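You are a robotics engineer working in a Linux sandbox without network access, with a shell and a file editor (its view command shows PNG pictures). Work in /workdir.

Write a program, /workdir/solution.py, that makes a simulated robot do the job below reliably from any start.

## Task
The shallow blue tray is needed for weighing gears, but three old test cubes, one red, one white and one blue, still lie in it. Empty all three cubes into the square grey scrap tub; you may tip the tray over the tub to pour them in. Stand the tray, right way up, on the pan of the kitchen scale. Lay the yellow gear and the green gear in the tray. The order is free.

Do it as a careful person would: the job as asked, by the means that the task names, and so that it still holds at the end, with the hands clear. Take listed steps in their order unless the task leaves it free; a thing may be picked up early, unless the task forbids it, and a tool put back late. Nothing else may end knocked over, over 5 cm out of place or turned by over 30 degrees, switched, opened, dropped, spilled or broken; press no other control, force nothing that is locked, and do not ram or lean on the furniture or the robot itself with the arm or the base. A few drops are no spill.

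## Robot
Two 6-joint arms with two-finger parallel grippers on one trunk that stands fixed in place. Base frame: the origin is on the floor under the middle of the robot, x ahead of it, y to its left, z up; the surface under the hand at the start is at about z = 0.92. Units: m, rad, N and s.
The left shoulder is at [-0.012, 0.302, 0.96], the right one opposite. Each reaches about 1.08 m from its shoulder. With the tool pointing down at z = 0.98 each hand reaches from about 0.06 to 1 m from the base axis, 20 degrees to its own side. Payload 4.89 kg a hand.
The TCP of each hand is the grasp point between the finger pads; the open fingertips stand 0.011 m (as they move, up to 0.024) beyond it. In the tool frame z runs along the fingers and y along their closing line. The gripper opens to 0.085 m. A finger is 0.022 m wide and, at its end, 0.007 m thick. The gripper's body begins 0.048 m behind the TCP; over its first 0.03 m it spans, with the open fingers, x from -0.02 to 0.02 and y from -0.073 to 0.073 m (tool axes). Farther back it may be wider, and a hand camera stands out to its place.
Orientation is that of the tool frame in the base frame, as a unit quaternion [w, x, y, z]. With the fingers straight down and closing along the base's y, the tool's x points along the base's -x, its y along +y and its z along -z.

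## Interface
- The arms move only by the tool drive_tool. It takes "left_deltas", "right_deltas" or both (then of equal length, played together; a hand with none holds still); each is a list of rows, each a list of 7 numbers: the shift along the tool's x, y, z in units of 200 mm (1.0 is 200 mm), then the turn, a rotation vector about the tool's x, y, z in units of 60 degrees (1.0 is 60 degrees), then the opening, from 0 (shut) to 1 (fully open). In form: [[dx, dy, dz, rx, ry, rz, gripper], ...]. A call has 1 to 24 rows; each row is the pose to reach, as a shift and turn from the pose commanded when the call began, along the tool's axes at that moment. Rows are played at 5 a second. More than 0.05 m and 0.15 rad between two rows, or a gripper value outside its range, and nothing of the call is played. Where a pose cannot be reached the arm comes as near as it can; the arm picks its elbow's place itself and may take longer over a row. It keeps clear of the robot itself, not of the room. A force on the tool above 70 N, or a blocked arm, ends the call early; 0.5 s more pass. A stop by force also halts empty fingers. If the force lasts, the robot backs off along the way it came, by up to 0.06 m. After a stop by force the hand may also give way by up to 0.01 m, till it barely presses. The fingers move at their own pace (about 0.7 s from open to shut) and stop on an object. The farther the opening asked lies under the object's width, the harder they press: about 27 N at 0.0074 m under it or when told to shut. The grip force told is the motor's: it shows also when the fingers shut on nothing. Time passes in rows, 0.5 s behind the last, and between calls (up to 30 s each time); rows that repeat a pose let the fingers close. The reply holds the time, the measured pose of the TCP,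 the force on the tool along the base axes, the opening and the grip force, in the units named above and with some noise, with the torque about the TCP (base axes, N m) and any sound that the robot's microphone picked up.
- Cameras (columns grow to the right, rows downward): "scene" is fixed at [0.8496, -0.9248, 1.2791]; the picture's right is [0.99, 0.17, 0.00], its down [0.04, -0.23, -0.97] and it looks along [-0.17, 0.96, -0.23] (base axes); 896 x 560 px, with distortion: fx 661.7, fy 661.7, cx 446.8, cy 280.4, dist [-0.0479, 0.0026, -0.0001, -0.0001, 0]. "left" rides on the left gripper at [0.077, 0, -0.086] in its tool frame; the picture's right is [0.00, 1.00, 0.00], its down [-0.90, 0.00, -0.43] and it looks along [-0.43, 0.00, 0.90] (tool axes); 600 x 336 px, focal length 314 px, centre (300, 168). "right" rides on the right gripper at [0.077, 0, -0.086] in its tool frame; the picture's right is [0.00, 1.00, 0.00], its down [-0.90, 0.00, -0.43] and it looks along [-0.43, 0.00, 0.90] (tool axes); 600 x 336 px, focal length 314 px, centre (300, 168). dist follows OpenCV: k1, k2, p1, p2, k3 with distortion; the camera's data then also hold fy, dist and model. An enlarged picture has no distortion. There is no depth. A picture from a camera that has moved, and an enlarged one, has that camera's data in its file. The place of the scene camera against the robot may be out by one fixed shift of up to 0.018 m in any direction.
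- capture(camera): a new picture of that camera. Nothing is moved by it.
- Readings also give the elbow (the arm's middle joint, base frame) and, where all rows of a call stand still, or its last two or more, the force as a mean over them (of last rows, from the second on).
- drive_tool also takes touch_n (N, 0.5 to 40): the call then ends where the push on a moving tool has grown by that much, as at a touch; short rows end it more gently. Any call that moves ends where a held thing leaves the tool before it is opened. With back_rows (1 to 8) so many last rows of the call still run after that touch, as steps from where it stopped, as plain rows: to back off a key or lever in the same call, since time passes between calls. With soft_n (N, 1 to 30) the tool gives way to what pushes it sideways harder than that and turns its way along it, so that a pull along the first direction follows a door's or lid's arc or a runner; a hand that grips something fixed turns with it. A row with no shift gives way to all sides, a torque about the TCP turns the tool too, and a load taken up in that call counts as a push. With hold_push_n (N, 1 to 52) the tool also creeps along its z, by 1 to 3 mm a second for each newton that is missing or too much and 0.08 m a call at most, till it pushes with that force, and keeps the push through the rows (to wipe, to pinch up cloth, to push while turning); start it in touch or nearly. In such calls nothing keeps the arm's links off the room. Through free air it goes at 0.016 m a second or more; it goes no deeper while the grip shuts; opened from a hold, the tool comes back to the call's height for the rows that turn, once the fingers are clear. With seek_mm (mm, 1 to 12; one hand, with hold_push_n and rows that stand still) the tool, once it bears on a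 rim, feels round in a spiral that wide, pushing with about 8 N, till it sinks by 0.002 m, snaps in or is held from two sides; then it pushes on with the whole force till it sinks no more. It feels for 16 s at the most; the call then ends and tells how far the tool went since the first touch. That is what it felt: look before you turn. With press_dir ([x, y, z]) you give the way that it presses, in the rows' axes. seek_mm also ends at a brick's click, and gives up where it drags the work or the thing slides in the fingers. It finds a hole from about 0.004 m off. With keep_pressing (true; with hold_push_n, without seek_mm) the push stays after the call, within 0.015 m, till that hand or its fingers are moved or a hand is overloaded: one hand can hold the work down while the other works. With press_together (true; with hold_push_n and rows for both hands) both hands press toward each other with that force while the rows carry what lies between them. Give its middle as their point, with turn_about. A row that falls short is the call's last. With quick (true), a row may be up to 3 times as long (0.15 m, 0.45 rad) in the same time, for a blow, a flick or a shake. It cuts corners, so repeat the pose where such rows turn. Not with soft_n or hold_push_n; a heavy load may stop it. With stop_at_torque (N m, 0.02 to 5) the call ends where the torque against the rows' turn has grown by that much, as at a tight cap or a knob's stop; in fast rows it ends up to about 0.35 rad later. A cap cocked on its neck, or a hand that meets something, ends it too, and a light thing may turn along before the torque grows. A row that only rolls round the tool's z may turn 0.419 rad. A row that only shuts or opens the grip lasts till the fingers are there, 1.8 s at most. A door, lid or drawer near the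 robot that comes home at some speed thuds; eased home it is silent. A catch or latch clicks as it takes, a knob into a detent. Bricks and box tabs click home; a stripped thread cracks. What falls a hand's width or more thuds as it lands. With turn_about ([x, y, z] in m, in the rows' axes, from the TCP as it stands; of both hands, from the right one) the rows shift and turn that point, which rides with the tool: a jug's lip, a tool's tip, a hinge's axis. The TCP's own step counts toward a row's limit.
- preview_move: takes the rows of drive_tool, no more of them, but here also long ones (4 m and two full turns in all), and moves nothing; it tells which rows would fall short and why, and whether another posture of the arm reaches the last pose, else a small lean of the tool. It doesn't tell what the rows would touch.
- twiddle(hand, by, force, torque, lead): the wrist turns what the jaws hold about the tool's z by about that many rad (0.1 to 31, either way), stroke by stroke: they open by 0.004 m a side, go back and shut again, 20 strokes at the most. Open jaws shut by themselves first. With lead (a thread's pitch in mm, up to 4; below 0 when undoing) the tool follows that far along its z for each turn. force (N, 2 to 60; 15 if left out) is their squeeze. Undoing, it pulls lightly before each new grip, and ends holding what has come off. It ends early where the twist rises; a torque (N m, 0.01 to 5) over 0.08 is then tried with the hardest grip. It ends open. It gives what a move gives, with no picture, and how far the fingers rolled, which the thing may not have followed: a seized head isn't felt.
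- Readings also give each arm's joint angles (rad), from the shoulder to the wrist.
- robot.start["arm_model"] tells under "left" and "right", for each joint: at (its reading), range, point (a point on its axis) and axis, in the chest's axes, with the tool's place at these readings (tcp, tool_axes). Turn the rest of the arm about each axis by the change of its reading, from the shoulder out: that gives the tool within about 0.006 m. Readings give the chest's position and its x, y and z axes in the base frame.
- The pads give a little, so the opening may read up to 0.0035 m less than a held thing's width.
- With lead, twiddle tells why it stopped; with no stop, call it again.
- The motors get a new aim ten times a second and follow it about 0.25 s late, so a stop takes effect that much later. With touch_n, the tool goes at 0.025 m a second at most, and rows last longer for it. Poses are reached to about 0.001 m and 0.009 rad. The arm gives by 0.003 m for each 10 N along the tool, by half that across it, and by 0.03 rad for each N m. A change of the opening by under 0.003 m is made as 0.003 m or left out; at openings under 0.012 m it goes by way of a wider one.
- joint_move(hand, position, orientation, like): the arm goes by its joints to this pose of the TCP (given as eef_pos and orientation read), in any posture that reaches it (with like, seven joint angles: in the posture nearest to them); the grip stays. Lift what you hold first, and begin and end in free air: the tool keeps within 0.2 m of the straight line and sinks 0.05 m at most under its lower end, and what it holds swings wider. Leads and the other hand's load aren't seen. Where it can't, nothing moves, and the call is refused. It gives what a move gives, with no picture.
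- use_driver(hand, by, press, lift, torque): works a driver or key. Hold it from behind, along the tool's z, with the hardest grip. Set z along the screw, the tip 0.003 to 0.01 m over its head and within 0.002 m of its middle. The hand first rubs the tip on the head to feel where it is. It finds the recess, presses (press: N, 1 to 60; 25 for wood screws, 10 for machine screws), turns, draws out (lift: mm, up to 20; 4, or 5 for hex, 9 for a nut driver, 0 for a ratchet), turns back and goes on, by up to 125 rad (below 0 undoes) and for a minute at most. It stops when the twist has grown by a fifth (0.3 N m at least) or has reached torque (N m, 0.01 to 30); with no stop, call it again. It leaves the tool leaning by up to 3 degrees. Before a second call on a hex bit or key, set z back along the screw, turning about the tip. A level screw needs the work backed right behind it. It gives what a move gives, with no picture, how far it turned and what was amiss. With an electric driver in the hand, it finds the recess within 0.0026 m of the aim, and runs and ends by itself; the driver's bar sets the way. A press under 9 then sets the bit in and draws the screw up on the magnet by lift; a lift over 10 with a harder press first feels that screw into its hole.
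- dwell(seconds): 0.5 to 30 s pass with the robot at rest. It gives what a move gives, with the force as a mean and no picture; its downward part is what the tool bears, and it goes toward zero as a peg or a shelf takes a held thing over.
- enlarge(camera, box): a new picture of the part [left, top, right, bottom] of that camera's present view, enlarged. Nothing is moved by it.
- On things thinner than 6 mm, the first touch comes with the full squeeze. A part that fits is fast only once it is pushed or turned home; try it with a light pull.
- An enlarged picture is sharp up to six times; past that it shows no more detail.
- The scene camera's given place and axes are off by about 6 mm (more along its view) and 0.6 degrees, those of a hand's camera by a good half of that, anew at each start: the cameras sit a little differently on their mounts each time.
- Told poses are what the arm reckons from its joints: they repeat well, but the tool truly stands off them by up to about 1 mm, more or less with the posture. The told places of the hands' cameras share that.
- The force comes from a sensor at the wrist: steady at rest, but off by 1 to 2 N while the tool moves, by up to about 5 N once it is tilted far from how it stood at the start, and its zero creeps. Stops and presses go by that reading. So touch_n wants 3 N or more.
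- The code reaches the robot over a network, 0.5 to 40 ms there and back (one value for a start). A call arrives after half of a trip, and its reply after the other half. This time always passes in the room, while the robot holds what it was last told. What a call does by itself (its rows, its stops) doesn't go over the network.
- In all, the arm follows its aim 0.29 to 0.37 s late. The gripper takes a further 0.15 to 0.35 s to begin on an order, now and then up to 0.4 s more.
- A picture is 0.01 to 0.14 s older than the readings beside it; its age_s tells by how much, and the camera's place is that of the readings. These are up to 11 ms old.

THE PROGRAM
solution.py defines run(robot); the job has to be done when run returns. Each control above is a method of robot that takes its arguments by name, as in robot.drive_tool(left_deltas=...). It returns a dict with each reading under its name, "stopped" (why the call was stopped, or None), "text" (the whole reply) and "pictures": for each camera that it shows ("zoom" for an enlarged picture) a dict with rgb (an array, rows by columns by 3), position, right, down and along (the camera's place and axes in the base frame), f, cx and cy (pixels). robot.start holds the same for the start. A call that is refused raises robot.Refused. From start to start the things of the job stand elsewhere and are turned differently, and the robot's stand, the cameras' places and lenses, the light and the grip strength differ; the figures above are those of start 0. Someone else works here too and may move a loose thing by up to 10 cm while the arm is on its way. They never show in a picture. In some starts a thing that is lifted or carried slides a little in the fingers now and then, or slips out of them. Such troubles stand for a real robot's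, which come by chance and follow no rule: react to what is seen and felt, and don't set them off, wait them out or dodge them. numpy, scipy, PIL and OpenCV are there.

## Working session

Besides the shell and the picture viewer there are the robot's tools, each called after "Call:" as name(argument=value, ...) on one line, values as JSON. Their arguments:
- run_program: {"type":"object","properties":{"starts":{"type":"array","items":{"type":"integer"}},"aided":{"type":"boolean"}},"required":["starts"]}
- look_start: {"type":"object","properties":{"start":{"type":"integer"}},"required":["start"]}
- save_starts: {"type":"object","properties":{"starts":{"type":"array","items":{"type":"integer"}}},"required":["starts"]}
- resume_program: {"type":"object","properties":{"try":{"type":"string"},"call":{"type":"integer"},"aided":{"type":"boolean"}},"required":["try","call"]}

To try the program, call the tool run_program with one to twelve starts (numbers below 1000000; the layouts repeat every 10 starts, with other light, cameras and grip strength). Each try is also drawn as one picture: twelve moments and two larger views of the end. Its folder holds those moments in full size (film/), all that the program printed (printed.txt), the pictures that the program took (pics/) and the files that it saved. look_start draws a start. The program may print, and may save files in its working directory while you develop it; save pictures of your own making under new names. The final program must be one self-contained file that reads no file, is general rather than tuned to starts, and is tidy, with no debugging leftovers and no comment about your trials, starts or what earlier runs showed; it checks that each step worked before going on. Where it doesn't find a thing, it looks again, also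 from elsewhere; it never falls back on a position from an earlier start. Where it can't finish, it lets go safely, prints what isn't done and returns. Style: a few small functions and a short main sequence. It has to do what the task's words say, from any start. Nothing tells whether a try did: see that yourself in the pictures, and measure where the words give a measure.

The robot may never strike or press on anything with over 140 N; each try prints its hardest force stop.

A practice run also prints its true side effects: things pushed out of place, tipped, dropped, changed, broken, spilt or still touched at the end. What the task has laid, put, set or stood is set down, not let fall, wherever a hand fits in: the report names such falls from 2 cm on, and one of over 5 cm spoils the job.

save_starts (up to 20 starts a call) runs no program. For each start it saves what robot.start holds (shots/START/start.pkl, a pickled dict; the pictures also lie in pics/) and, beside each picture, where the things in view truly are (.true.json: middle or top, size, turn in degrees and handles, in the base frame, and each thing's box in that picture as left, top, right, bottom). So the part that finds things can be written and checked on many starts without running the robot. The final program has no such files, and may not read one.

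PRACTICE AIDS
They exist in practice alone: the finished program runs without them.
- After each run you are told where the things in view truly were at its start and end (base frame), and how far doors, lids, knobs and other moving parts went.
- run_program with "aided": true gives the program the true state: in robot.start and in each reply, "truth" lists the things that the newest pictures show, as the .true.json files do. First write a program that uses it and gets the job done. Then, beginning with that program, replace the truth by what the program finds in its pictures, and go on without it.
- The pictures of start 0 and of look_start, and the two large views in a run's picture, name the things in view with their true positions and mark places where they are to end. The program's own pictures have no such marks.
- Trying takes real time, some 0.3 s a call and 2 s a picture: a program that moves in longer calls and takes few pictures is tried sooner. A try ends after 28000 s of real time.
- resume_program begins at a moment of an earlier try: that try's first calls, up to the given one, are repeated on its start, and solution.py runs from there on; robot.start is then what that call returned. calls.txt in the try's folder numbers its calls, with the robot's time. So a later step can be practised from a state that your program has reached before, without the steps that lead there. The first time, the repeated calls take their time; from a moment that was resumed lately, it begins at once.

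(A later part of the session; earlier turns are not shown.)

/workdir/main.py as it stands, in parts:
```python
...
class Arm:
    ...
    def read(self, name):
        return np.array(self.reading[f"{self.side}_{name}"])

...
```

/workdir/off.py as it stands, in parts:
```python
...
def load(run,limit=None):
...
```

Call:
run_program(starts=[200,201,202,203,204,205,206,207,208,209], aided=false)

```text
start 200: the program ran to its end; ended at 467 s after 285 calls; force stops 0; side effects: none; picture: runs/022_start200/film.png
truly, at the start (base frame, m): test cube middle [0.565, -0.185, 0.934], turned -90.0 degrees; scrap tub middle [0.503, 0.004, 0.95], turned 157.0 degrees; test cube middle [0.515, -0.23, 0.934], turned -90.0 degrees; test cube middle [0.565, -0.275, 0.934], turned -90.0 degrees; parts tray middle [0.54, -0.23, 0.935], turned -90.0 degrees; kitchen scale pan top [0.808, 0.201, 0.938], turned -88.0 degrees; gear middle [0.875, -0.083, 0.928], turned -19.0 degrees; parts tray top [0.54, -0.23, 0.924], turned -90.0 degrees; gear middle [1.068, -0.216, 0.928], turned 69.0 degrees; support scrap middle [0.492, 0.011, 0.93], turned 169.0 degrees; support scrap middle [0.527, 0.015, 0.93], turned 149.0 degrees; support scrap middle [0.504, -0.023, 0.93], turned -171.0 degrees; kitchen scale tare button middle [0.706, 0.142, 0.939], slid to -0.0 (shut 0.0, open 0.002); hex key middle [0.7, 0.025, 0.922], turned -20.0 degrees; sanding block middle [0.72, -0.26, 0.935], turned -5.0 degrees; printed block middle [0.73, -0.16, 0.935], turned -96.0 degrees
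truly, at the end (base frame, m): test cube middle [0.483, 0.014, 0.946], turned -112.0 degrees; scrap tub middle [0.503, 0.004, 0.95], turned 157.0 degrees; test cube middle [0.523, -0.004, 0.934], turned -111.0 degrees; test cube middle [0.52, -0.004, 0.954], turned -113.0 degrees; parts tray middle [0.808, 0.201, 0.953], turned -88.0 degrees; kitchen scale pan top [0.808, 0.201, 0.938], turned -88.0 degrees; gear middle [0.806, 0.232, 0.95], turned 7.0 degrees; parts tray top [0.808, 0.201, 0.942], turned -88.0 degrees; gear middle [0.81, 0.173, 0.95], turned 148.0 degrees
truly, parts that move: kitchen scale tare button slides from 0 (shut) to 2 (open) mm: -0 at the start, -0 to -0 on the way, -0 at the end; dryer start key slides from 0 (shut) to 2 (open) mm: -0 at the start, -0 to -0 on the way, -0 at the end; filament dryer lid turns from 0 (shut) to 100 (open) degrees: -0 at the start, -0 to -0 on the way, -0 at the end; dryer heat dial turns from -90 (shut) to 90 (open) degrees: -90 at the start, -90 to -90 on the way, -90 at the end
Looking again: the yellow gear slipped out of the fingers

start 201: the program ran to its end; ended at 384 s after 242 calls; force stops 0; side effects: none; picture: runs/022_start201/film.png
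truly, at the start (base frame, m): test cube middle [0.615, -0.135, 0.934], turned -90.0 degrees; scrap tub middle [0.511, 0.1, 0.95], turned 71.0 degrees; test cube middle [0.565, -0.18, 0.934], turned -90.0 degrees; test cube middle [0.615, -0.225, 0.934], turned -90.0 degrees; parts tray middle [0.59, -0.18, 0.935], turned -90.0 degrees; kitchen scale pan top [0.858, 0.25, 0.938], turned -88.0 degrees; gear middle [1.05, -0.297, 0.928], turned -161.0 degrees; parts tray top [0.59, -0.18, 0.924], turned -90.0 degrees; gear middle [1.004, -0.014, 0.928], turned 17.0 degrees; support scrap middle [0.485, 0.097, 0.93], turned 103.0 degrees; support scrap middle [0.517, 0.111, 0.93], turned 83.0 degrees; support scrap middle [0.524, 0.076, 0.93], turned 63.0 degrees
truly, at the end (base frame, m): test cube middle [0.529, 0.096, 0.946], turned -110.0 degrees; scrap tub middle [0.511, 0.1, 0.95], turned 71.0 degrees; test cube middle [0.497, 0.111, 0.938], turned -80.0 degrees; parts tray middle [0.857, 0.254, 0.953], turned -89.0 degrees; kitchen scale pan top [0.858, 0.25, 0.938], turned -88.0 degrees; gear middle [0.879, 0.272, 0.95], turned -130.0 degrees; parts tray top [0.857, 0.254, 0.942], turned -89.0 degrees; gear middle [0.845, 0.22, 0.95], turned -82.0 degrees
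truly, parts that move: kitchen scale tare button slides from 0 (shut) to 2 (open) mm: -0 at the start, -0 to -0 on the way, -0 at the end; dryer start key slides from 0 (shut) to 2 (open) mm: -0 at the start, -0 to -0 on the way, -0 at the end; spray bottle trigger turns from 0 (shut) to 20 (open) degrees: -0 at the start, -0 to -0 on the way, -0 at the end; filament dryer lid turns from 0 (shut) to 100 (open) degrees: -0 at the start, -0 to -0 on the way, -0 at the end

start 202: the program ran to its end; ended at 397 s after 238 calls; force stops 0; side effects: none; picture: runs/022_start202/film.png
truly, at the start (base frame, m): test cube middle [0.565, -0.135, 0.934], turned -90.0 degrees; scrap tub middle [0.548, 0.014, 0.95], turned -101.0 degrees; test cube middle [0.515, -0.18, 0.934], turned -90.0 degrees; test cube middle [0.565, -0.225, 0.934], turned -90.0 degrees; parts tray middle [0.54, -0.18, 0.935], turned -90.0 degrees; kitchen scale pan top [0.808, 0.25, 0.938], turned -88.0 degrees; gear middle [1.046, -0.169, 0.928], turned 169.0 degrees; parts tray top [0.54, -0.18, 0.924], turned -90.0 degrees; gear middle [0.862, 0.018, 0.928], turned -86.0 degrees; support scrap middle [0.532, 0.035, 0.93], turned -109.0 degrees; support scrap middle [0.544, 0.002, 0.93], turned -89.0 degrees; support scrap middle [0.574, 0.021, 0.93], turned -69.0 degrees; kitchen scale tare button middle [0.706, 0.192, 0.939], slid to -0.0 (shut 0.0, open 0.002); sanding block middle [0.72, -0.21, 0.935], turned -5.0 degrees; hex key middle [0.7, 0.075, 0.922], turned -20.0 degrees; printed block middle [0.73, -0.11, 0.935], turned -96.0 degrees
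truly, at the end (base frame, m): test cube middle [0.564, 0.005, 0.939], turned -76.0 degrees; scrap tub middle [0.548, 0.014, 0.95], turned -101.0 degrees; test cube middle [0.53, 0.016, 0.946], turned -110.0 degrees; test cube middle [0.554, 0.032, 0.938], turned -21.0 degrees; parts tray middle [0.807, 0.245, 0.953], turned -88.0 degrees; kitchen scale pan top [0.808, 0.25, 0.938], turned -88.0 degrees; gear middle [0.815, 0.278, 0.95], turned -177.0 degrees; parts tray top [0.807, 0.245, 0.942], turned -88.0 degrees; gear middle [0.807, 0.215, 0.95], turned -114.0 degrees
truly, parts that move: kitchen scale tare button slides from 0 (shut) to 2 (open) mm: -0 at the start, -0 to -0 on the way, -0 at the end; spray bottle trigger turns from 0 (shut) to 20 (open) degrees: -0 at the start, -0 to -0 on the way, -0 at the end; dryer start key slides from 0 (shut) to 2 (open) mm: -0 at the start, -0 to -0 on the way, -0 at the end; filament dryer lid turns from 0 (shut) to 100 (open) degrees: -0 at the start, -0 to -0 on the way, -0 at the end; dryer heat dial turns from -90 (shut) to 90 (open) degrees: -90 at the start, -90 to -90 on the way, -90 at the end

start 203: the program ran to its end; ended at 460 s after 277 calls; force stops 0; side effects: none; picture: runs/022_start203/film.png
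truly, at the start (base frame, m): test cube middle [0.415, -0.085, 0.934], turned -90.0 degrees; scrap tub middle [0.428, 0.162, 0.95], turned 129.0 degrees; test cube middle [0.365, -0.13, 0.934], turned -90.0 degrees; test cube middle [0.415, -0.175, 0.934], turned -90.0 degrees; parts tray middle [0.39, -0.13, 0.935], turned -90.0 degrees; kitchen scale pan top [0.658, 0.3, 0.938], turned -88.0 degrees; gear middle [0.884, -0.239, 0.928], turned 99.0 degrees; parts tray top [0.39, -0.13, 0.924], turned -90.0 degrees; gear middle [0.902, -0.074, 0.928], turned 155.0 degrees; kitchen scale tare button middle [0.556, 0.242, 0.939], slid to -0.0 (shut 0.0, open 0.002); support scrap middle [0.455, 0.16, 0.93], turned 121.0 degrees; support scrap middle [0.421, 0.173, 0.93], turned 141.0 degrees; support scrap middle [0.417, 0.138, 0.93], turned 161.0 degrees; hex key middle [0.55, 0.125, 0.922], turned -20.0 degrees; kitchen scale middle [0.64, 0.3, 0.929], turned -88.0 degrees; sanding block middle [0.57, -0.16, 0.935], turned -5.0 degrees
truly, at the end (base frame, m): scrap tub middle [0.428, 0.162, 0.95], turned 129.0 degrees; parts tray middle [0.661, 0.301, 0.953], turned -88.0 degrees; gear middle [0.662, 0.271, 0.95], turned 131.0 degrees; parts tray top [0.661, 0.301, 0.942], turned -88.0 degrees; gear middle [0.659, 0.335, 0.95], turned 63.0 degrees; dryer start key middle [0.642, 0.487, 0.962], slid to -0.0 (shut 0.0, open 0.002); dryer heat dial middle [0.64, 0.64, 0.969], turned to -90.0 degrees (shut -90.0, open 90.0)
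truly, parts that move: kitchen scale tare button slides from 0 (shut) to 2 (open) mm: -0 at the start, -0 to -0 on the way, -0 at the end; dryer start key slides from 0 (shut) to 2 (open) mm: -0 at the start, -0 to -0 on the way, -0 at the end; dryer heat dial turns from -90 (shut) to 90 (open) degrees: -90 at the start, -90 to -90 on the way, -90 at the end; spray bottle trigger turns from 0 (shut) to 20 (open) degrees: -0 at the start, -0 to -0 on the way, -0 at the end; filament dryer lid turns from 0 (shut) to 100 (open) degrees: -0 at the start, -0 to -0 on the way, -0 at the end
Looking again: the green gear slipped out of the fingers

start 204: the program ran to its end; ended at 390 s after 239 calls; force stops 0; side effects: none; picture: runs/022_start204/film.png
truly, at the start (base frame, m): test cube middle [0.565, -0.135, 0.934], turned -90.0 degrees; scrap tub middle [0.474, 0.254, 0.95], turned -22.0 degrees; test cube middle [0.515, -0.18, 0.934], turned -90.0 degrees; test cube middle [0.565, -0.225, 0.934], turned -90.0 degrees; parts tray middle [0.54, -0.18, 0.935], turned -90.0 degrees; kitchen scale pan top [0.808, 0.251, 0.938], turned -88.0 degrees; gear middle [0.84, -0.226, 0.928], turned -72.0 degrees; parts tray top [0.54, -0.18, 0.924], turned -90.0 degrees; gear middle [1.041, -0.122, 0.928], turned 74.0 degrees; support scrap middle [0.45, 0.242, 0.93], turned -30.0 degrees; support scrap middle [0.485, 0.248, 0.93], turned -10.0 degrees; support scrap middle [0.472, 0.281, 0.93], turned 10.0 degrees
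truly, at the end (base frame, m): scrap tub middle [0.474, 0.254, 0.95], turned -22.0 degrees; test cube middle [0.491, 0.251, 0.946], turned -116.0 degrees; parts tray middle [0.808, 0.252, 0.953], turned -88.0 degrees; kitchen scale pan top [0.808, 0.251, 0.938], turned -88.0 degrees; gear middle [0.807, 0.282, 0.95], turned -61.0 degrees; parts tray top [0.808, 0.252, 0.942], turned -88.0 degrees; gear middle [0.809, 0.224, 0.95], turned 126.0 degrees; support scrap middle [0.472, 0.281, 0.93], turned 8.0 degrees
truly, parts that move: kitchen scale tare button slides from 0 (shut) to 2 (open) mm: -0 at the start, -0 to -0 on the way, -0 at the end; dryer start key slides from 0 (shut) to 2 (open) mm: -0 at the start, -0 to -0 on the way, -0 at the end; filament dryer lid turns from 0 (shut) to 100 (open) degrees: -0 at the start, -0 to -0 on the way, -0 at the end

start 205: the program ran to its end; ended at 412 s after 239 calls; force stops 0; side effects: none; picture: runs/022_start205/film.png
truly, at the start (base frame, m): test cube middle [0.515, -0.135, 0.934], turned -90.0 degrees; scrap tub middle [0.469, 0.265, 0.95], turned 112.0 degrees; test cube middle [0.465, -0.18, 0.934], turned -90.0 degrees; test cube middle [0.515, -0.225, 0.934], turned -90.0 degrees; parts tray middle [0.49, -0.18, 0.935], turned -90.0 degrees; kitchen scale pan top [0.758, 0.25, 0.938], turned -88.0 degrees; gear middle [1.035, -0.214, 0.928], turned 35.0 degrees; parts tray top [0.49, -0.18, 0.924], turned -90.0 degrees; gear middle [0.958, -0.122, 0.928], turned 161.0 degrees; sanding block middle [0.67, -0.21, 0.935], turned -5.0 degrees; printed block middle [0.68, -0.11, 0.935], turned -96.0 degrees; support scrap middle [0.451, 0.245, 0.93], turned 144.0 degrees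; spare build plate middle [0.73, -0.4, 0.922], turned -87.0 degrees; support scrap middle [0.494, 0.255, 0.93], turned 104.0 degrees; support scrap middle [0.466, 0.278, 0.93], turned 124.0 degrees; desiccant cup middle [0.73, 0.005, 0.958], turned -90.0 degrees
truly, at the end (base frame, m): scrap tub middle [0.469, 0.265, 0.95], turned 112.0 degrees; parts tray middle [0.757, 0.249, 0.953], turned -88.0 degrees; gear middle [0.745, 0.218, 0.95], turned -123.0 degrees; parts tray top [0.757, 0.249, 0.942], turned -88.0 degrees; gear middle [0.756, 0.28, 0.95], turned -167.0 degrees
truly, parts that move: kitchen scale tare button slides from 0 (shut) to 2 (open) mm: -0 at the start, -0 to -0 on the way, -0 at the end; dryer start key slides from 0 (shut) to 2 (open) mm: -0 at the start, -0 to -0 on the way, -0 at the end; filament dryer lid turns from 0 (shut) to 100 (open) degrees: -0 at the start, -0 to -0 on the way, -0 at the end; dryer heat dial turns from -90 (shut) to 90 (open) degrees: -90 at the start, -90 to -90 on the way, -90 at the end

start 206: the program ran to its end; ended at 388 s after 241 calls; force stops 0; side effects: none; picture: runs/022_start206/film.png
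truly, at the start (base frame, m): test cube middle [0.565, -0.135, 0.934], turned -90.0 degrees; scrap tub middle [0.593, 0.277, 0.95], turned -17.0 degrees; test cube middle [0.515, -0.18, 0.934], turned -90.0 degrees; test cube middle [0.565, -0.225, 0.934], turned -90.0 degrees; parts tray middle [0.54, -0.18, 0.935], turned -90.0 degrees; kitchen scale pan top [0.808, 0.25, 0.938], turned -88.0 degrees; gear middle [0.857, -0.216, 0.928], turned 8.0 degrees; parts tray top [0.54, -0.18, 0.924], turned -90.0 degrees; gear middle [0.94, -0.046, 0.928], turned 54.0 degrees; sanding block middle [0.72, -0.21, 0.935], turned -5.0 degrees; printed block middle [0.73, -0.11, 0.935], turned -96.0 degrees; support scrap middle [0.57, 0.263, 0.93], turned -25.0 degrees; spare build plate middle [0.78, -0.4, 0.922], turned -87.0 degrees
truly, at the end (base frame, m): scrap tub middle [0.593, 0.277, 0.95], turned -17.0 degrees; test cube middle [0.608, 0.27, 0.946], turned -102.0 degrees; parts tray middle [0.808, 0.248, 0.953], turned -88.0 degrees; kitchen scale pan top [0.808, 0.25, 0.938], turned -88.0 degrees; gear middle [0.81, 0.219, 0.95], turned 0.0 degrees; parts tray top [0.808, 0.248, 0.942], turned -88.0 degrees; gear middle [0.807, 0.283, 0.95], turned 67.0 degrees
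truly, parts that move: spray bottle trigger turns from 0 (shut) to 20 (open) degrees: -0 at the start, -0 to -0 on the way, -0 at the end; kitchen scale tare button slides from 0 (shut) to 2 (open) mm: -0 at the start, -0 to -0 on the way, -0 at the end; dryer start key slides from 0 (shut) to 2 (open) mm: -0 at the start, -0 to -0 on the way, -0 at the end; dryer heat dial turns from -90 (shut) to 90 (open) degrees: -90 at the start, -90 to -90 on the way, -90 at the end; filament dryer lid turns from 0 (shut) to 100 (open) degrees: -0 at the start, -0 to -0 on the way, -0 at the end

start 207: the program ran to its end; ended at 389 s after 238 calls; force stops 0; side effects: none; picture: runs/022_start207/film.png
truly, at the start (base frame, m): test cube middle [0.515, -0.135, 0.934], turned -90.0 degrees; scrap tub middle [0.487, 0.124, 0.95], turned -2.0 degrees; test cube middle [0.465, -0.18, 0.934], turned -90.0 degrees; test cube middle [0.515, -0.225, 0.934], turned -90.0 degrees; parts tray middle [0.49, -0.18, 0.935], turned -90.0 degrees; kitchen scale pan top [0.758, 0.25, 0.938], turned -88.0 degrees; gear middle [0.997, -0.177, 0.928], turned -161.0 degrees; parts tray top [0.49, -0.18, 0.924], turned -90.0 degrees; gear middle [0.892, -0.063, 0.928], turned -62.0 degrees; support scrap middle [0.476, 0.148, 0.93], turned 30.0 degrees; support scrap middle [0.469, 0.105, 0.93], turned -10.0 degrees; support scrap middle [0.5, 0.122, 0.93], turned 10.0 degrees; sanding block middle [0.67, -0.21, 0.935], turned -5.0 degrees; kitchen scale tare button middle [0.656, 0.192, 0.939], slid to -0.0 (shut 0.0, open 0.002); printed block middle [0.68, -0.11, 0.935], turned -96.0 degrees; hex key middle [0.65, 0.075, 0.922], turned -20.0 degrees
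truly, at the end (base frame, m): test cube middle [0.462, 0.125, 0.954], turned -91.0 degrees; scrap tub middle [0.487, 0.124, 0.95], turned -2.0 degrees; test cube middle [0.492, 0.116, 0.946], turned 28.0 degrees; parts tray middle [0.759, 0.251, 0.953], turned -87.0 degrees; gear middle [0.762, 0.221, 0.95], turned -118.0 degrees; gear middle [0.759, 0.281, 0.95], turned -90.0 degrees
truly, parts that move: kitchen scale tare button slides from 0 (shut) to 2 (open) mm: -0 at the start, -0 to -0 on the way, -0 at the end; spray bottle trigger turns from 0 (shut) to 20 (open) degrees: -0 at the start, -0 to -0 on the way, -0 at the end; dryer start key slides from 0 (shut) to 2 (open) mm: -0 at the start, -0 to -0 on the way, -0 at the end; filament dryer lid turns from 0 (shut) to 100 (open) degrees: -0 at the start, -0 to -0 on the way, -0 at the end

start 208: the program ran to its end; ended at 402 s after 240 calls; force stops 0; side effects: none; picture: runs/022_start208/film.png
truly, at the start (base frame, m): test cube middle [0.515, -0.185, 0.934], turned -90.0 degrees; scrap tub middle [0.488, 0.046, 0.95], turned -54.0 degrees; test cube middle [0.465, -0.23, 0.934], turned -90.0 degrees; test cube middle [0.515, -0.275, 0.934], turned -90.0 degrees; parts tray middle [0.49, -0.23, 0.935], turned -90.0 degrees; kitchen scale pan top [0.758, 0.201, 0.938], turned -88.0 degrees; gear middle [1.023, -0.24, 0.928], turned 150.0 degrees; parts tray top [0.49, -0.23, 0.924], turned -90.0 degrees; gear middle [0.831, -0.006, 0.928], turned -163.0 degrees; support scrap middle [0.501, 0.069, 0.93], turned -22.0 degrees; support scrap middle [0.462, 0.049, 0.93], turned -62.0 degrees; support scrap middle [0.494, 0.034, 0.93], turned -42.0 degrees; kitchen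 scale tare button middle [0.656, 0.142, 0.939], slid to -0.0 (shut 0.0, open 0.002); sanding block middle [0.67, -0.26, 0.935], turned -5.0 degrees; hex key middle [0.65, 0.025, 0.922], turned -20.0 degrees; printed block middle [0.68, -0.16, 0.935], turned -96.0 degrees
truly, at the end (base frame, m): test cube middle [0.502, 0.052, 0.939], turned -33.0 degrees; scrap tub middle [0.488, 0.046, 0.95], turned -54.0 degrees; test cube middle [0.477, 0.063, 0.934], turned 25.0 degrees; test cube middle [0.506, 0.022, 0.945], turned -144.0 degrees; parts tray middle [0.758, 0.198, 0.953], turned -88.0 degrees; kitchen scale pan top [0.758, 0.201, 0.938], turned -88.0 degrees; gear middle [0.758, 0.169, 0.95], turned -168.0 degrees; parts tray top [0.758, 0.198, 0.942], turned -88.0 degrees; gear middle [0.758, 0.229, 0.95], turned 168.0 degrees
truly, parts that move: kitchen scale tare button slides from 0 (shut) to 2 (open) mm: -0 at the start, -0 to -0 on the way, -0 at the end; dryer start key slides from 0 (shut) to 2 (open) mm: -0 at the start, -0 to -0 on the way, -0 at the end; filament dryer lid turns from 0 (shut) to 100 (open) degrees: -0 at the start, -0 to -0 on the way, -0 at the end; dryer heat dial turns from -90 (shut) to 90 (open) degrees: -90 at the start, -90 to -90 on the way, -90 at the end

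start 209: the program ran to its end; ended at 397 s after 244 calls; force stops 0; side effects: none; picture: runs/022_start209/film.png
truly, at the start (base frame, m): test cube middle [0.515, -0.135, 0.934], turned -90.0 degrees; scrap tub middle [0.407, 0.217, 0.95], turned 58.0 degrees; test cube middle [0.465, -0.18, 0.934], turned -90.0 degrees; test cube middle [0.515, -0.225, 0.934], turned -90.0 degrees; parts tray middle [0.49, -0.18, 0.935], turned -90.0 degrees; kitchen scale pan top [0.758, 0.25, 0.938], turned -88.0 degrees; gear middle [0.834, -0.022, 0.928], turned -38.0 degrees; parts tray top [0.49, -0.18, 0.924], turned -90.0 degrees; gear middle [1.029, -0.134, 0.928], turned 117.0 degrees; support scrap middle [0.414, 0.191, 0.93], turned 50.0 degrees; support scrap middle [0.381, 0.22, 0.93], turned 90.0 degrees; support scrap middle [0.415, 0.227, 0.93], turned 70.0 degrees; sanding block middle [0.67, -0.21, 0.935], turned -5.0 degrees; printed block middle [0.68, -0.11, 0.935], turned -96.0 degrees
truly, at the end (base frame, m): scrap tub middle [0.407, 0.217, 0.95], turned 58.0 degrees; test cube middle [0.393, 0.245, 0.934], turned 139.0 degrees; test cube middle [0.4, 0.208, 0.934], turned -124.0 degrees; parts tray middle [0.757, 0.252, 0.953], turned -88.0 degrees; kitchen scale pan top [0.758, 0.25, 0.938], turned -88.0 degrees; gear middle [0.756, 0.224, 0.95], turned -24.0 degrees; parts tray top [0.757, 0.252, 0.942], turned -88.0 degrees; gear middle [0.767, 0.283, 0.95], turned 150.0 degrees; support scrap middle [0.416, 0.227, 0.93], turned 70.0 degrees; support scrap middle [0.38, 0.22, 0.93], turned 89.0 degrees
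truly, parts that move: spray bottle trigger turns from 0 (shut) to 20 (open) degrees: -0 at the start, -0 to -0 on the way, -0 at the end; kitchen scale tare button slides from 0 (shut) to 2 (open) mm: -0 at the start, -0 to -0 on the way, -0 at the end; dryer start key slides from 0 (shut) to 2 (open) mm: -0 at the start, -0 to -0 on the way, -0 at the end; filament dryer lid turns from 0 (shut) to 100 (open) degrees: -0 at the start, -0 to -0 on the way, -0 at the end
```

```bash
cd /workdir; cat > end.py <<'E'
# contact sheet of the end state: steepest late views of the tub and the scale
import sys,glob,json,cv2,numpy as np
TUB={0:(.503,.004),1:(.511,.1),2:(.548,.014),3:(.428,.162),4:(.474,.254),5:(.469,.265),6:(.593,.277),7:(.487,.124),8:(.488,.046),9:(.407,.217)}
PAN={0:(.808,.2),1:(.858,.25),2:(.808,.25),3:(.658,.3),4:(.808,.25),5:(.758,.25),6:(.808,.25),7:(.758,.25),8:(.758,.2),9:(.758,.25)}
def crop(f,c,r,z,n=170):
    p=json.load(open(f[:-3]+'json')); K=np.array([[p['f'],0,p['cx']],[0,p['f'],p['cy']],[0,0,1]])@np.array([p['right'],p['down'],p['along']])
    st=2*r/n; H=K@np.c_[[0,st,0],[st,0,0],np.r_[np.subtract(c,r),z]-p['position']]; q=H@[n/2,n/2,1]; q=q[:2]/q[2]
    ok=30<q[0]<570 and 25<q[1]<215
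    im=cv2.warpPerspective(cv2.imread(f),H,(n,n),flags=cv2.INTER_CUBIC|cv2.WARP_INVERSE_MAP)
    return (np.hypot(*np.subtract(p['position'][:2],c))/(p['position'][2]-.92) if ok else 9),(255*(im/255)**.65).astype(np.uint8)
tiles=[]
for d in sorted(glob.glob(f'runs/{sys.argv[1]}*')):
    s=int(d.split('start')[1]); fs=sorted(glob.glob(d+'/pics/*.png'))[-14:][::2]
    tub=sorted((crop(f,TUB[s%10],.07,.94) for f in fs),key=lambda x:x[0]); pan=min((crop(f,PAN[s%10],.13,.94) for f in fs),key=lambda x:x[0])
    t=np.hstack([tub[0][1],pan[1]]); cv2.putText(t,str(s),(3,16),0,.6,(0,0,255),2); tiles.append(t)
while len(tiles)%4: tiles.append(tiles[0]*0)
cv2.imwrite('v/h.png',np.vstack([np.hstack(tiles[i:i+4]) for i in range(0,len(tiles),4)]))
E
timeout 100 python3 end.py 022
```

```text
(no output)
```

View /workdir/v/h.png

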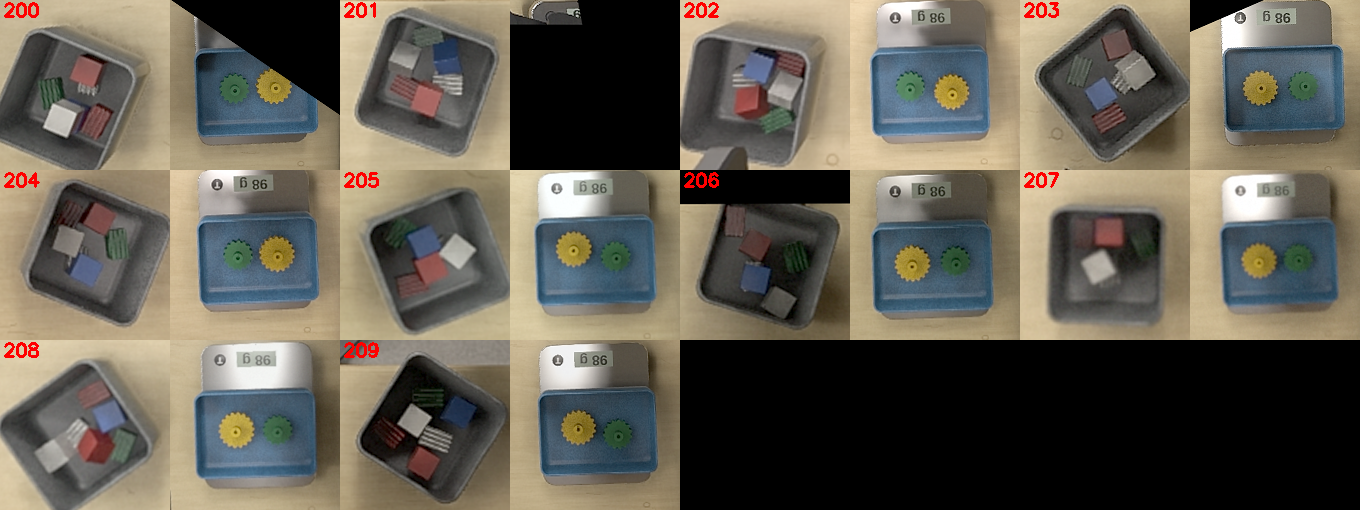

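```bash
cd /workdir && python3 - <<'E'
import sys; sys.argv=['x','none']
src=open('end.py').read().split('tiles=[]')[0]; exec(src)
fs=sorted(f for f in glob.glob('runs/022_start207/pics/*.png') if '/000_' not in f)
out=[]
for f in fs[18:30]+fs[-14::2]:
    s,im=crop(f,TUB[7],.065,.94,200)
    if s<1.3: cv2.putText(im,f.split('/')[-1][:3],(3,16),0,.6,(0,0,255),2); out.append(im)
cv2.imwrite('v/h.png',np.hstack(out[-8:]))
E
```

```text
(no output)
```

View /workdir/v/h.png

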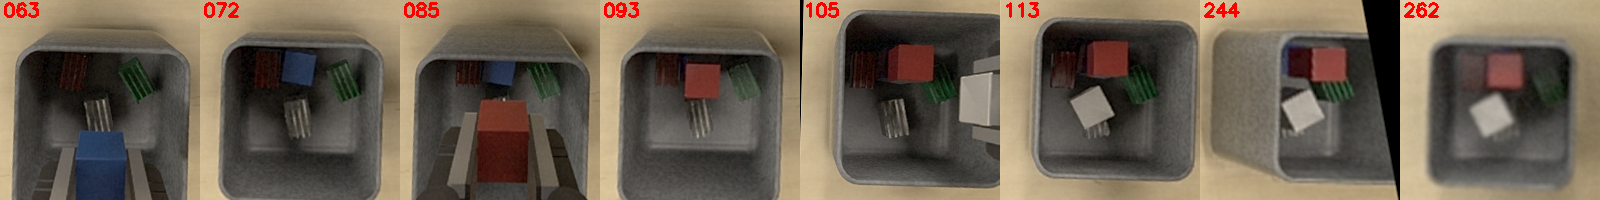

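```bash
cd /workdir; cmp main.py solution.py && echo same
```

```text
same
```

Call:
run_program(starts=[48310,7251,90412,31573,664,52895,18036,774127,3908,261749], aided=false)

```text
start 48310: the program ran to its end; ended at 393 s after 237 calls; force stops 0; side effects: none; picture: runs/023_start48310/film.png
truly, at the start (base frame, m): test cube middle [0.565, -0.185, 0.934], turned -90.0 degrees; scrap tub middle [0.503, 0.004, 0.95], turned 157.0 degrees; test cube middle [0.515, -0.23, 0.934], turned -90.0 degrees; test cube middle [0.565, -0.275, 0.934], turned -90.0 degrees; parts tray middle [0.54, -0.23, 0.935], turned -90.0 degrees; kitchen scale pan top [0.808, 0.201, 0.938], turned -88.0 degrees; gear middle [0.875, -0.083, 0.928], turned -19.0 degrees; parts tray top [0.54, -0.23, 0.924], turned -90.0 degrees; gear middle [1.068, -0.216, 0.928], turned 69.0 degrees; support scrap middle [0.492, 0.011, 0.93], turned 169.0 degrees; support scrap middle [0.504, -0.023, 0.93], turned -171.0 degrees; support scrap middle [0.527, 0.015, 0.93], turned 149.0 degrees; sanding block middle [0.72, -0.26, 0.935], turned -5.0 degrees; spare build plate middle [0.78, -0.45, 0.922], turned -87.0 degrees; printed block middle [0.73, -0.16, 0.935], turned -96.0 degrees; kitchen scale tare button middle [0.706, 0.142, 0.939], slid to -0.0 (shut 0.0, open 0.002)
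truly, at the end (base frame, m): test cube middle [0.493, 0.026, 0.934], turned 81.0 degrees; scrap tub middle [0.503, 0.004, 0.95], turned 157.0 degrees; test cube middle [0.519, -0.005, 0.954], turned -112.0 degrees; parts tray middle [0.807, 0.198, 0.953], turned -88.0 degrees; kitchen scale pan top [0.808, 0.201, 0.938], turned -88.0 degrees; gear middle [0.804, 0.229, 0.95], turned 13.0 degrees; parts tray top [0.807, 0.198, 0.942], turned -88.0 degrees; gear middle [0.808, 0.17, 0.95], turned 130.0 degrees
truly, parts that move: kitchen scale tare button slides from 0 (shut) to 2 (open) mm: -0 at the start, -0 to -0 on the way, -0 at the end; dryer start key slides from 0 (shut) to 2 (open) mm: -0 at the start, -0 to -0 on the way, -0 at the end; filament dryer lid turns from 0 (shut) to 100 (open) degrees: -0 at the start, -0 to -0 on the way, -0 at the end; dryer heat dial turns from -90 (shut) to 90 (open) degrees: -90 at the start, -90 to -90 on the way, -90 at the end

start 7251: the program ran to its end; ended at 410 s after 248 calls; force stops 0; side effects: none; picture: runs/023_start7251/film.png
truly, at the start (base frame, m): test cube middle [0.615, -0.135, 0.934], turned -90.0 degrees; scrap tub middle [0.511, 0.1, 0.95], turned 71.0 degrees; test cube middle [0.565, -0.18, 0.934], turned -90.0 degrees; test cube middle [0.615, -0.225, 0.934], turned -90.0 degrees; parts tray middle [0.59, -0.18, 0.935], turned -90.0 degrees; kitchen scale pan top [0.858, 0.25, 0.938], turned -88.0 degrees; gear middle [1.05, -0.297, 0.928], turned -161.0 degrees; parts tray top [0.59, -0.18, 0.924], turned -90.0 degrees; gear middle [1.004, -0.014, 0.928], turned 17.0 degrees; support scrap middle [0.485, 0.097, 0.93], turned 103.0 degrees; support scrap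 middle [0.517, 0.111, 0.93], turned 83.0 degrees; support scrap middle [0.524, 0.076, 0.93], turned 63.0 degrees
truly, at the end (base frame, m): test cube middle [0.521, 0.126, 0.934], turned -18.0 degrees; scrap tub middle [0.511, 0.1, 0.95], turned 71.0 degrees; test cube middle [0.516, 0.091, 0.946], turned -105.0 degrees; test cube middle [0.494, 0.128, 0.934], turned 111.0 degrees; parts tray middle [0.86, 0.25, 0.953], turned -88.0 degrees; kitchen scale pan top [0.858, 0.25, 0.938], turned -88.0 degrees; gear middle [0.882, 0.271, 0.95], turned -130.0 degrees; parts tray top [0.86, 0.25, 0.942], turned -88.0 degrees; gear middle [0.85, 0.218, 0.95], turned -91.0 degrees
truly, parts that move: kitchen scale tare button slides from 0 (shut) to 2 (open) mm: -0 at the start, -0 to -0 on the way, -0 at the end; dryer start key slides from 0 (shut) to 2 (open) mm: -0 at the start, -0 to -0 on the way, -0 at the end; filament dryer lid turns from 0 (shut) to 100 (open) degrees: -0 at the start, -0 to -0 on the way, -0 at the end

start 90412: the program ran to its end; ended at 384 s after 239 calls; force stops 0; side effects: none; picture: runs/023_start90412/film.png
truly, at the start (base frame, m): test cube middle [0.565, -0.135, 0.934], turned -90.0 degrees; scrap tub middle [0.548, 0.014, 0.95], turned -101.0 degrees; test cube middle [0.515, -0.18, 0.934], turned -90.0 degrees; test cube middle [0.565, -0.225, 0.934], turned -90.0 degrees; parts tray middle [0.54, -0.18, 0.935], turned -90.0 degrees; kitchen scale pan top [0.808, 0.25, 0.938], turned -88.0 degrees; gear middle [1.046, -0.169, 0.928], turned 169.0 degrees; parts tray top [0.54, -0.18, 0.924], turned -90.0 degrees; gear middle [0.862, 0.018, 0.928], turned -86.0 degrees; support scrap middle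 [0.532, 0.035, 0.93], turned -109.0 degrees; support scrap middle [0.544, 0.002, 0.93], turned -89.0 degrees; support scrap middle [0.574, 0.021, 0.93], turned -69.0 degrees; sanding block middle [0.72, -0.21, 0.935], turned -5.0 degrees; kitchen scale tare button middle [0.706, 0.192, 0.939], slid to -0.0 (shut 0.0, open 0.002); hex key middle [0.7, 0.075, 0.922], turned -20.0 degrees; printed block middle [0.73, -0.11, 0.935], turned -96.0 degrees
truly, at the end (base frame, m): test cube middle [0.556, 0.012, 0.946], turned -102.0 degrees; scrap tub middle [0.548, 0.014, 0.95], turned -101.0 degrees; test cube middle [0.536, 0.017, 0.946], turned -101.0 degrees; test cube middle [0.545, -0.008, 0.946], turned -34.0 degrees; parts tray middle [0.809, 0.251, 0.953], turned -87.0 degrees; kitchen scale pan top [0.808, 0.25, 0.938], turned -88.0 degrees; gear middle [0.817, 0.284, 0.95], turned -168.0 degrees; parts tray top [0.809, 0.251, 0.942], turned -87.0 degrees; gear middle [0.808, 0.223, 0.95], turned -133.0 degrees
truly, parts that move: kitchen scale tare button slides from 0 (shut) to 2 (open) mm: -0 at the start, -0 to -0 on the way, -0 at the end; dryer start key slides from 0 (shut) to 2 (open) mm: -0 at the start, -0 to -0 on the way, -0 at the end; filament dryer lid turns from 0 (shut) to 100 (open) degrees: -0 at the start, -0 to -0 on the way, -0 at the end

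start 31573: the program ran to its end; ended at 398 s after 240 calls; force stops 0; side effects: none; picture: runs/023_start31573/film.png
truly, at the start (base frame, m): test cube middle [0.415, -0.085, 0.934], turned -90.0 degrees; scrap tub middle [0.428, 0.162, 0.95], turned 129.0 degrees; test cube middle [0.365, -0.13, 0.934], turned -90.0 degrees; test cube middle [0.415, -0.175, 0.934], turned -90.0 degrees; parts tray middle [0.39, -0.13, 0.935], turned -90.0 degrees; kitchen scale pan top [0.658, 0.301, 0.938], turned -88.0 degrees; gear middle [0.884, -0.239, 0.928], turned 100.0 degrees; parts tray top [0.39, -0.13, 0.924], turned -90.0 degrees; gear middle [0.902, -0.074, 0.928], turned 155.0 degrees; kitchen scale tare button middle [0.556, 0.242, 0.939], slid to -0.0 (shut 0.0, open 0.002); support scrap middle [0.455, 0.16, 0.93], turned 121.0 degrees; support scrap middle [0.421, 0.173, 0.93], turned 141.0 degrees; support scrap middle [0.417, 0.138, 0.93], turned 161.0 degrees; hex key middle [0.55, 0.125, 0.922], turned -20.0 degrees; kitchen scale middle [0.64, 0.3, 0.929], turned -88.0 degrees; desiccant cup middle [0.63, 0.055, 0.958], turned -90.0 degrees
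truly, at the end (base frame, m): scrap tub middle [0.428, 0.162, 0.95], turned 129.0 degrees; parts tray middle [0.658, 0.3, 0.953], turned -88.0 degrees; kitchen scale pan top [0.658, 0.301, 0.938], turned -88.0 degrees; gear middle [0.657, 0.329, 0.95], turned 132.0 degrees; parts tray top [0.658, 0.3, 0.942], turned -88.0 degrees; gear middle [0.659, 0.272, 0.95], turned -162.0 degrees; dryer start key middle [0.642, 0.487, 0.962], slid to -0.0 (shut 0.0, open 0.002); dryer heat dial middle [0.64, 0.64, 0.969], turned to -90.0 degrees (shut -90.0, open 90.0)
truly, parts that move: kitchen scale tare button slides from 0 (shut) to 2 (open) mm: -0 at the start, -0 to -0 on the way, -0 at the end; dryer start key slides from 0 (shut) to 2 (open) mm: -0 at the start, -0 to -0 on the way, -0 at the end; dryer heat dial turns from -90 (shut) to 90 (open) degrees: -90 at the start, -90 to -90 on the way, -90 at the end; spray bottle trigger turns from 0 (shut) to 20 (open) degrees: -0 at the start, -0 to -0 on the way, -0 at the end; filament dryer lid turns from 0 (shut) to 100 (open) degrees: -0 at the start, -0 to -0 on the way, -0 at the end

start 664: the program ran to its end; ended at 464 s after 282 calls; force stops 0; side effects: none; picture: runs/023_start664/film.png
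truly, at the start (base frame, m): test cube middle [0.565, -0.135, 0.934], turned -90.0 degrees; scrap tub middle [0.474, 0.254, 0.95], turned -22.0 degrees; test cube middle [0.515, -0.18, 0.934], turned -90.0 degrees; test cube middle [0.565, -0.225, 0.934], turned -90.0 degrees; parts tray middle [0.54, -0.18, 0.935], turned -90.0 degrees; kitchen scale pan top [0.808, 0.25, 0.938], turned -88.0 degrees; gear middle [0.84, -0.226, 0.928], turned -72.0 degrees; parts tray top [0.54, -0.18, 0.924], turned -90.0 degrees; gear middle [1.041, -0.122, 0.928], turned 74.0 degrees; support scrap middle [0.45, 0.242, 0.93], turned -30.0 degrees; sanding block middle [0.72, -0.21, 0.935], turned -5.0 degrees; support scrap middle [0.485, 0.247, 0.93], turned -10.0 degrees; support scrap middle [0.472, 0.28, 0.93], turned 10.0 degrees; printed block middle [0.73, -0.11, 0.935], turned -96.0 degrees; spare build plate middle [0.78, -0.4, 0.922], turned -87.0 degrees
truly, at the end (base frame, m): scrap tub middle [0.474, 0.254, 0.95], turned -22.0 degrees; test cube middle [0.473, 0.242, 0.946], turned -25.0 degrees; parts tray middle [0.81, 0.246, 0.953], turned -88.0 degrees; kitchen scale pan top [0.808, 0.25, 0.938], turned -88.0 degrees; gear middle [0.808, 0.279, 0.95], turned -70.0 degrees; parts tray top [0.81, 0.246, 0.942], turned -88.0 degrees; gear middle [0.813, 0.218, 0.95], turned 112.0 degrees; support scrap middle [0.486, 0.245, 0.93], turned -13.0 degrees
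truly, parts that move: spray bottle trigger turns from 0 (shut) to 20 (open) degrees: -0 at the start, -0 to -0 on the way, -0 at the end; kitchen scale tare button slides from 0 (shut) to 2 (open) mm: -0 at the start, -0 to -0 on the way, -0 at the end; dryer start key slides from 0 (shut) to 2 (open) mm: -0 at the start, -0 to -0 on the way, -0 at the end; filament dryer lid turns from 0 (shut) to 100 (open) degrees: -0 at the start, -0 to -0 on the way, -0 at the end
Looking again: the green gear slipped out of the fingers

start 52895: the program ran to its end; ended at 392 s after 240 calls; force stops 0; side effects: none; picture: runs/023_start52895/film.png
truly, at the start (base frame, m): test cube middle [0.515, -0.135, 0.934], turned -90.0 degrees; scrap tub middle [0.469, 0.265, 0.95], turned 112.0 degrees; test cube middle [0.465, -0.18, 0.934], turned -90.0 degrees; test cube middle [0.515, -0.225, 0.934], turned -90.0 degrees; parts tray middle [0.49, -0.18, 0.935], turned -90.0 degrees; kitchen scale pan top [0.758, 0.251, 0.938], turned -88.0 degrees; gear middle [1.035, -0.214, 0.928], turned 36.0 degrees; parts tray top [0.49, -0.18, 0.924], turned -90.0 degrees; gear middle [0.958, -0.122, 0.928], turned 161.0 degrees; support scrap middle [0.451, 0.245, 0.93], turned 144.0 degrees; support scrap middle [0.494, 0.256, 0.93], turned 104.0 degrees; support scrap middle [0.466, 0.278, 0.93], turned 124.0 degrees; kitchen scale tare button middle [0.656, 0.192, 0.939], slid to -0.0 (shut 0.0, open 0.002); hex key middle [0.65, 0.075, 0.922], turned -20.0 degrees; desiccant cup middle [0.73, 0.005, 0.958], turned -90.0 degrees; kitchen scale middle [0.74, 0.25, 0.929], turned -88.0 degrees
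truly, at the end (base frame, m): scrap tub middle [0.469, 0.265, 0.95], turned 112.0 degrees; test cube middle [0.458, 0.26, 0.946], turned -72.0 degrees; parts tray middle [0.758, 0.248, 0.953], turned -87.0 degrees; kitchen scale pan top [0.758, 0.251, 0.938], turned -88.0 degrees; gear middle [0.749, 0.215, 0.95], turned -121.0 degrees; parts tray top [0.758, 0.248, 0.942], turned -87.0 degrees; gear middle [0.757, 0.279, 0.95], turned -165.0 degrees
truly, parts that move: kitchen scale tare button slides from 0 (shut) to 2 (open) mm: -0 at the start, -0 to -0 on the way, -0 at the end; spray bottle trigger turns from 0 (shut) to 20 (open) degrees: -0 at the start, -0 to -0 on the way, -0 at the end; dryer start key slides from 0 (shut) to 2 (open) mm: -0 at the start, -0 to -0 on the way, -0 at the end; filament dryer lid turns from 0 (shut) to 100 (open) degrees: -0 at the start, -0 to -0 on the way, -0 at the end; dryer heat dial turns from -90 (shut) to 90 (open) degrees: -90 at the start, -90 to -90 on the way, -90 at the end

start 18036: the program ran to its end; ended at 404 s after 247 calls; force stops 0; side effects: none; picture: runs/023_start18036/film.png
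truly, at the start (base frame, m): test cube middle [0.565, -0.135, 0.934], turned -90.0 degrees; scrap tub middle [0.593, 0.277, 0.95], turned -17.0 degrees; test cube middle [0.515, -0.18, 0.934], turned -90.0 degrees; test cube middle [0.565, -0.225, 0.934], turned -90.0 degrees; parts tray middle [0.54, -0.18, 0.935], turned -90.0 degrees; kitchen scale pan top [0.808, 0.25, 0.938], turned -88.0 degrees; gear middle [0.857, -0.216, 0.928], turned 8.0 degrees; parts tray top [0.54, -0.18, 0.924], turned -90.0 degrees; gear middle [0.94, -0.046, 0.928], turned 54.0 degrees; support scrap middle [0.57, 0.263, 0.93], turned -25.0 degrees; support scrap middle [0.605, 0.271, 0.93], turned -5.0 degrees; support scrap middle [0.589, 0.303, 0.93], turned 15.0 degrees; kitchen scale tare button middle [0.706, 0.192, 0.939], slid to -0.0 (shut 0.0, open 0.002); hex key middle [0.7, 0.075, 0.922], turned -20.0 degrees; sanding block middle [0.72, -0.21, 0.935], turned -5.0 degrees; printed block middle [0.73, -0.11, 0.935], turned -96.0 degrees
truly, at the end (base frame, m): scrap tub middle [0.593, 0.277, 0.95], turned -17.0 degrees; test cube middle [0.6, 0.276, 0.946], turned -104.0 degrees; parts tray middle [0.81, 0.251, 0.953], turned -88.0 degrees; kitchen scale pan top [0.808, 0.25, 0.938], turned -88.0 degrees; gear middle [0.809, 0.283, 0.95], turned 1.0 degrees; parts tray top [0.81, 0.251, 0.942], turned -88.0 degrees; gear middle [0.811, 0.222, 0.95], turned 66.0 degrees
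truly, parts that move: kitchen scale tare button slides from 0 (shut) to 2 (open) mm: -0 at the start, -0 to -0 on the way, -0 at the end; dryer start key slides from 0 (shut) to 2 (open) mm: -0 at the start, -0 to -0 on the way, -0 at the end; dryer heat dial turns from -90 (shut) to 90 (open) degrees: -90 at the start, -90 to -90 on the way, -90 at the end; filament dryer lid turns from 0 (shut) to 100 (open) degrees: -0 at the start, -0 to -0 on the way, -0 at the end

start 774127: the program ran to its end; ended at 397 s after 239 calls; force stops 0; side effects: none; picture: runs/023_start774127/film.png
truly, at the start (base frame, m): test cube middle [0.515, -0.135, 0.934], turned -90.0 degrees; scrap tub middle [0.487, 0.124, 0.95], turned -2.0 degrees; test cube middle [0.465, -0.18, 0.934], turned -90.0 degrees; test cube middle [0.515, -0.225, 0.934], turned -90.0 degrees; parts tray middle [0.49, -0.18, 0.935], turned -90.0 degrees; kitchen scale pan top [0.758, 0.251, 0.938], turned -88.0 degrees; gear middle [0.997, -0.177, 0.928], turned -161.0 degrees; parts tray top [0.49, -0.18, 0.924], turned -90.0 degrees; gear middle [0.892, -0.063, 0.928], turned -62.0 degrees; support scrap middle [0.469, 0.105, 0.93], turned -10.0 degrees; support scrap middle [0.476, 0.148, 0.93], turned 30.0 degrees; support scrap middle [0.5, 0.122, 0.93], turned 10.0 degrees
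truly, at the end (base frame, m): test cube middle [0.464, 0.125, 0.934], turned -91.0 degrees; scrap tub middle [0.487, 0.124, 0.95], turned -2.0 degrees; test cube middle [0.484, 0.134, 0.946], turned 176.0 degrees; test cube middle [0.504, 0.125, 0.946], turned -94.0 degrees; parts tray middle [0.759, 0.25, 0.953], turned -88.0 degrees; kitchen scale pan top [0.758, 0.251, 0.938], turned -88.0 degrees; gear middle [0.761, 0.221, 0.95], turned -120.0 degrees; parts tray top [0.759, 0.25, 0.942], turned -88.0 degrees; gear middle [0.759, 0.278, 0.95], turned -91.0 degrees
truly, parts that move: kitchen scale tare button slides from 0 (shut) to 2 (open) mm: -0 at the start, -0 to -0 on the way, -0 at the end; dryer start key slides from 0 (shut) to 2 (open) mm: -0 at the start, -0 to -0 on the way, -0 at the end; filament dryer lid turns from 0 (shut) to 100 (open) degrees: -0 at the start, -0 to -0 on the way, -0 at the end

start 3908: the program ran to its end; ended at 400 s after 239 calls; force stops 0; side effects: none; picture: runs/023_start3908/film.png
truly, at the start (base frame, m): test cube middle [0.515, -0.185, 0.934], turned -90.0 degrees; scrap tub middle [0.488, 0.046, 0.95], turned -54.0 degrees; test cube middle [0.465, -0.23, 0.934], turned -90.0 degrees; test cube middle [0.515, -0.275, 0.934], turned -90.0 degrees; parts tray middle [0.49, -0.23, 0.935], turned -90.0 degrees; kitchen scale pan top [0.758, 0.2, 0.938], turned -88.0 degrees; gear middle [1.023, -0.24, 0.928], turned 150.0 degrees; parts tray top [0.49, -0.23, 0.924], turned -90.0 degrees; gear middle [0.831, -0.006, 0.928], turned -163.0 degrees; support scrap middle [0.462, 0.049, 0.93], turned -62.0 degrees; support scrap middle [0.501, 0.069, 0.93], turned -22.0 degrees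; support scrap middle [0.494, 0.034, 0.93], turned -42.0 degrees; sanding block middle [0.67, -0.26, 0.935], turned -5.0 degrees
truly, at the end (base frame, m): test cube middle [0.477, 0.063, 0.934], turned -145.0 degrees; scrap tub middle [0.488, 0.046, 0.95], turned -54.0 degrees; test cube middle [0.5, 0.05, 0.938], turned -31.0 degrees; test cube middle [0.508, 0.063, 0.952], turned -41.0 degrees; parts tray middle [0.757, 0.201, 0.953], turned -88.0 degrees; kitchen scale pan top [0.758, 0.2, 0.938], turned -88.0 degrees; gear middle [0.767, 0.232, 0.95], turned 172.0 degrees; parts tray top [0.757, 0.201, 0.942], turned -88.0 degrees; gear middle [0.758, 0.171, 0.95], turned 179.0 degrees
truly, parts that move: kitchen scale tare button slides from 0 (shut) to 2 (open) mm: -0 at the start, -0 to -0 on the way, -0 at the end; dryer start key slides from 0 (shut) to 2 (open) mm: -0 at the start, -0 to -0 on the way, -0 at the end; filament dryer lid turns from 0 (shut) to 100 (open) degrees: -0 at the start, -0 to -0 on the way, -0 at the end; dryer heat dial turns from -90 (shut) to 90 (open) degrees: -90 at the start, -90 to -90 on the way, -90 at the end

start 261749: the program ran to its end; ended at 454 s after 275 calls; force stops 0; side effects: none; picture: runs/023_start261749/film.png
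truly, at the start (base frame, m): test cube middle [0.515, -0.135, 0.934], turned -90.0 degrees; scrap tub middle [0.407, 0.217, 0.95], turned 58.0 degrees; test cube middle [0.465, -0.18, 0.934], turned -90.0 degrees; test cube middle [0.515, -0.225, 0.934], turned -90.0 degrees; parts tray middle [0.49, -0.18, 0.935], turned -90.0 degrees; kitchen scale pan top [0.758, 0.251, 0.938], turned -88.0 degrees; gear middle [0.834, -0.022, 0.928], turned -38.0 degrees; parts tray top [0.49, -0.18, 0.924], turned -90.0 degrees; gear middle [1.029, -0.134, 0.928], turned 117.0 degrees; support scrap middle [0.414, 0.191, 0.93], turned 50.0 degrees; support scrap middle [0.381, 0.22, 0.93], turned 90.0 degrees; support scrap middle [0.415, 0.227, 0.93], turned 70.0 degrees; sanding block middle [0.67, -0.21, 0.935], turned -5.0 degrees; printed block middle [0.68, -0.11, 0.935], turned -96.0 degrees; spare build plate middle [0.73, -0.4, 0.922], turned -87.0 degrees; kitchen scale tare button middle [0.656, 0.192, 0.939], slid to -0.0 (shut 0.0, open 0.002)
truly, at the end (base frame, m): scrap tub middle [0.407, 0.217, 0.95], turned 58.0 degrees; test cube middle [0.389, 0.246, 0.934], turned 157.0 degrees; parts tray middle [0.758, 0.249, 0.953], turned -88.0 degrees; kitchen scale pan top [0.758, 0.251, 0.938], turned -88.0 degrees; gear middle [0.758, 0.278, 0.95], turned 5.0 degrees; parts tray top [0.758, 0.249, 0.942], turned -88.0 degrees; gear middle [0.759, 0.22, 0.95], turned -178.0 degrees; support scrap middle [0.378, 0.221, 0.93], turned 87.0 degrees
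truly, parts that move: kitchen scale tare button slides from 0 (shut) to 2 (open) mm: -0 at the start, -0 to -0 on the way, -0 at the end; dryer start key slides from 0 (shut) to 2 (open) mm: -0 at the start, -0 to -0 on the way, -0 at the end; filament dryer lid turns from 0 (shut) to 100 (open) degrees: -0 at the start, -0 to -0 on the way, -0 at the end; dryer heat dial turns from -90 (shut) to 90 (open) degrees: -90 at the start, -90 to -90 on the way, -90 at the end
Looking again: the yellow gear slipped out of the fingers
```

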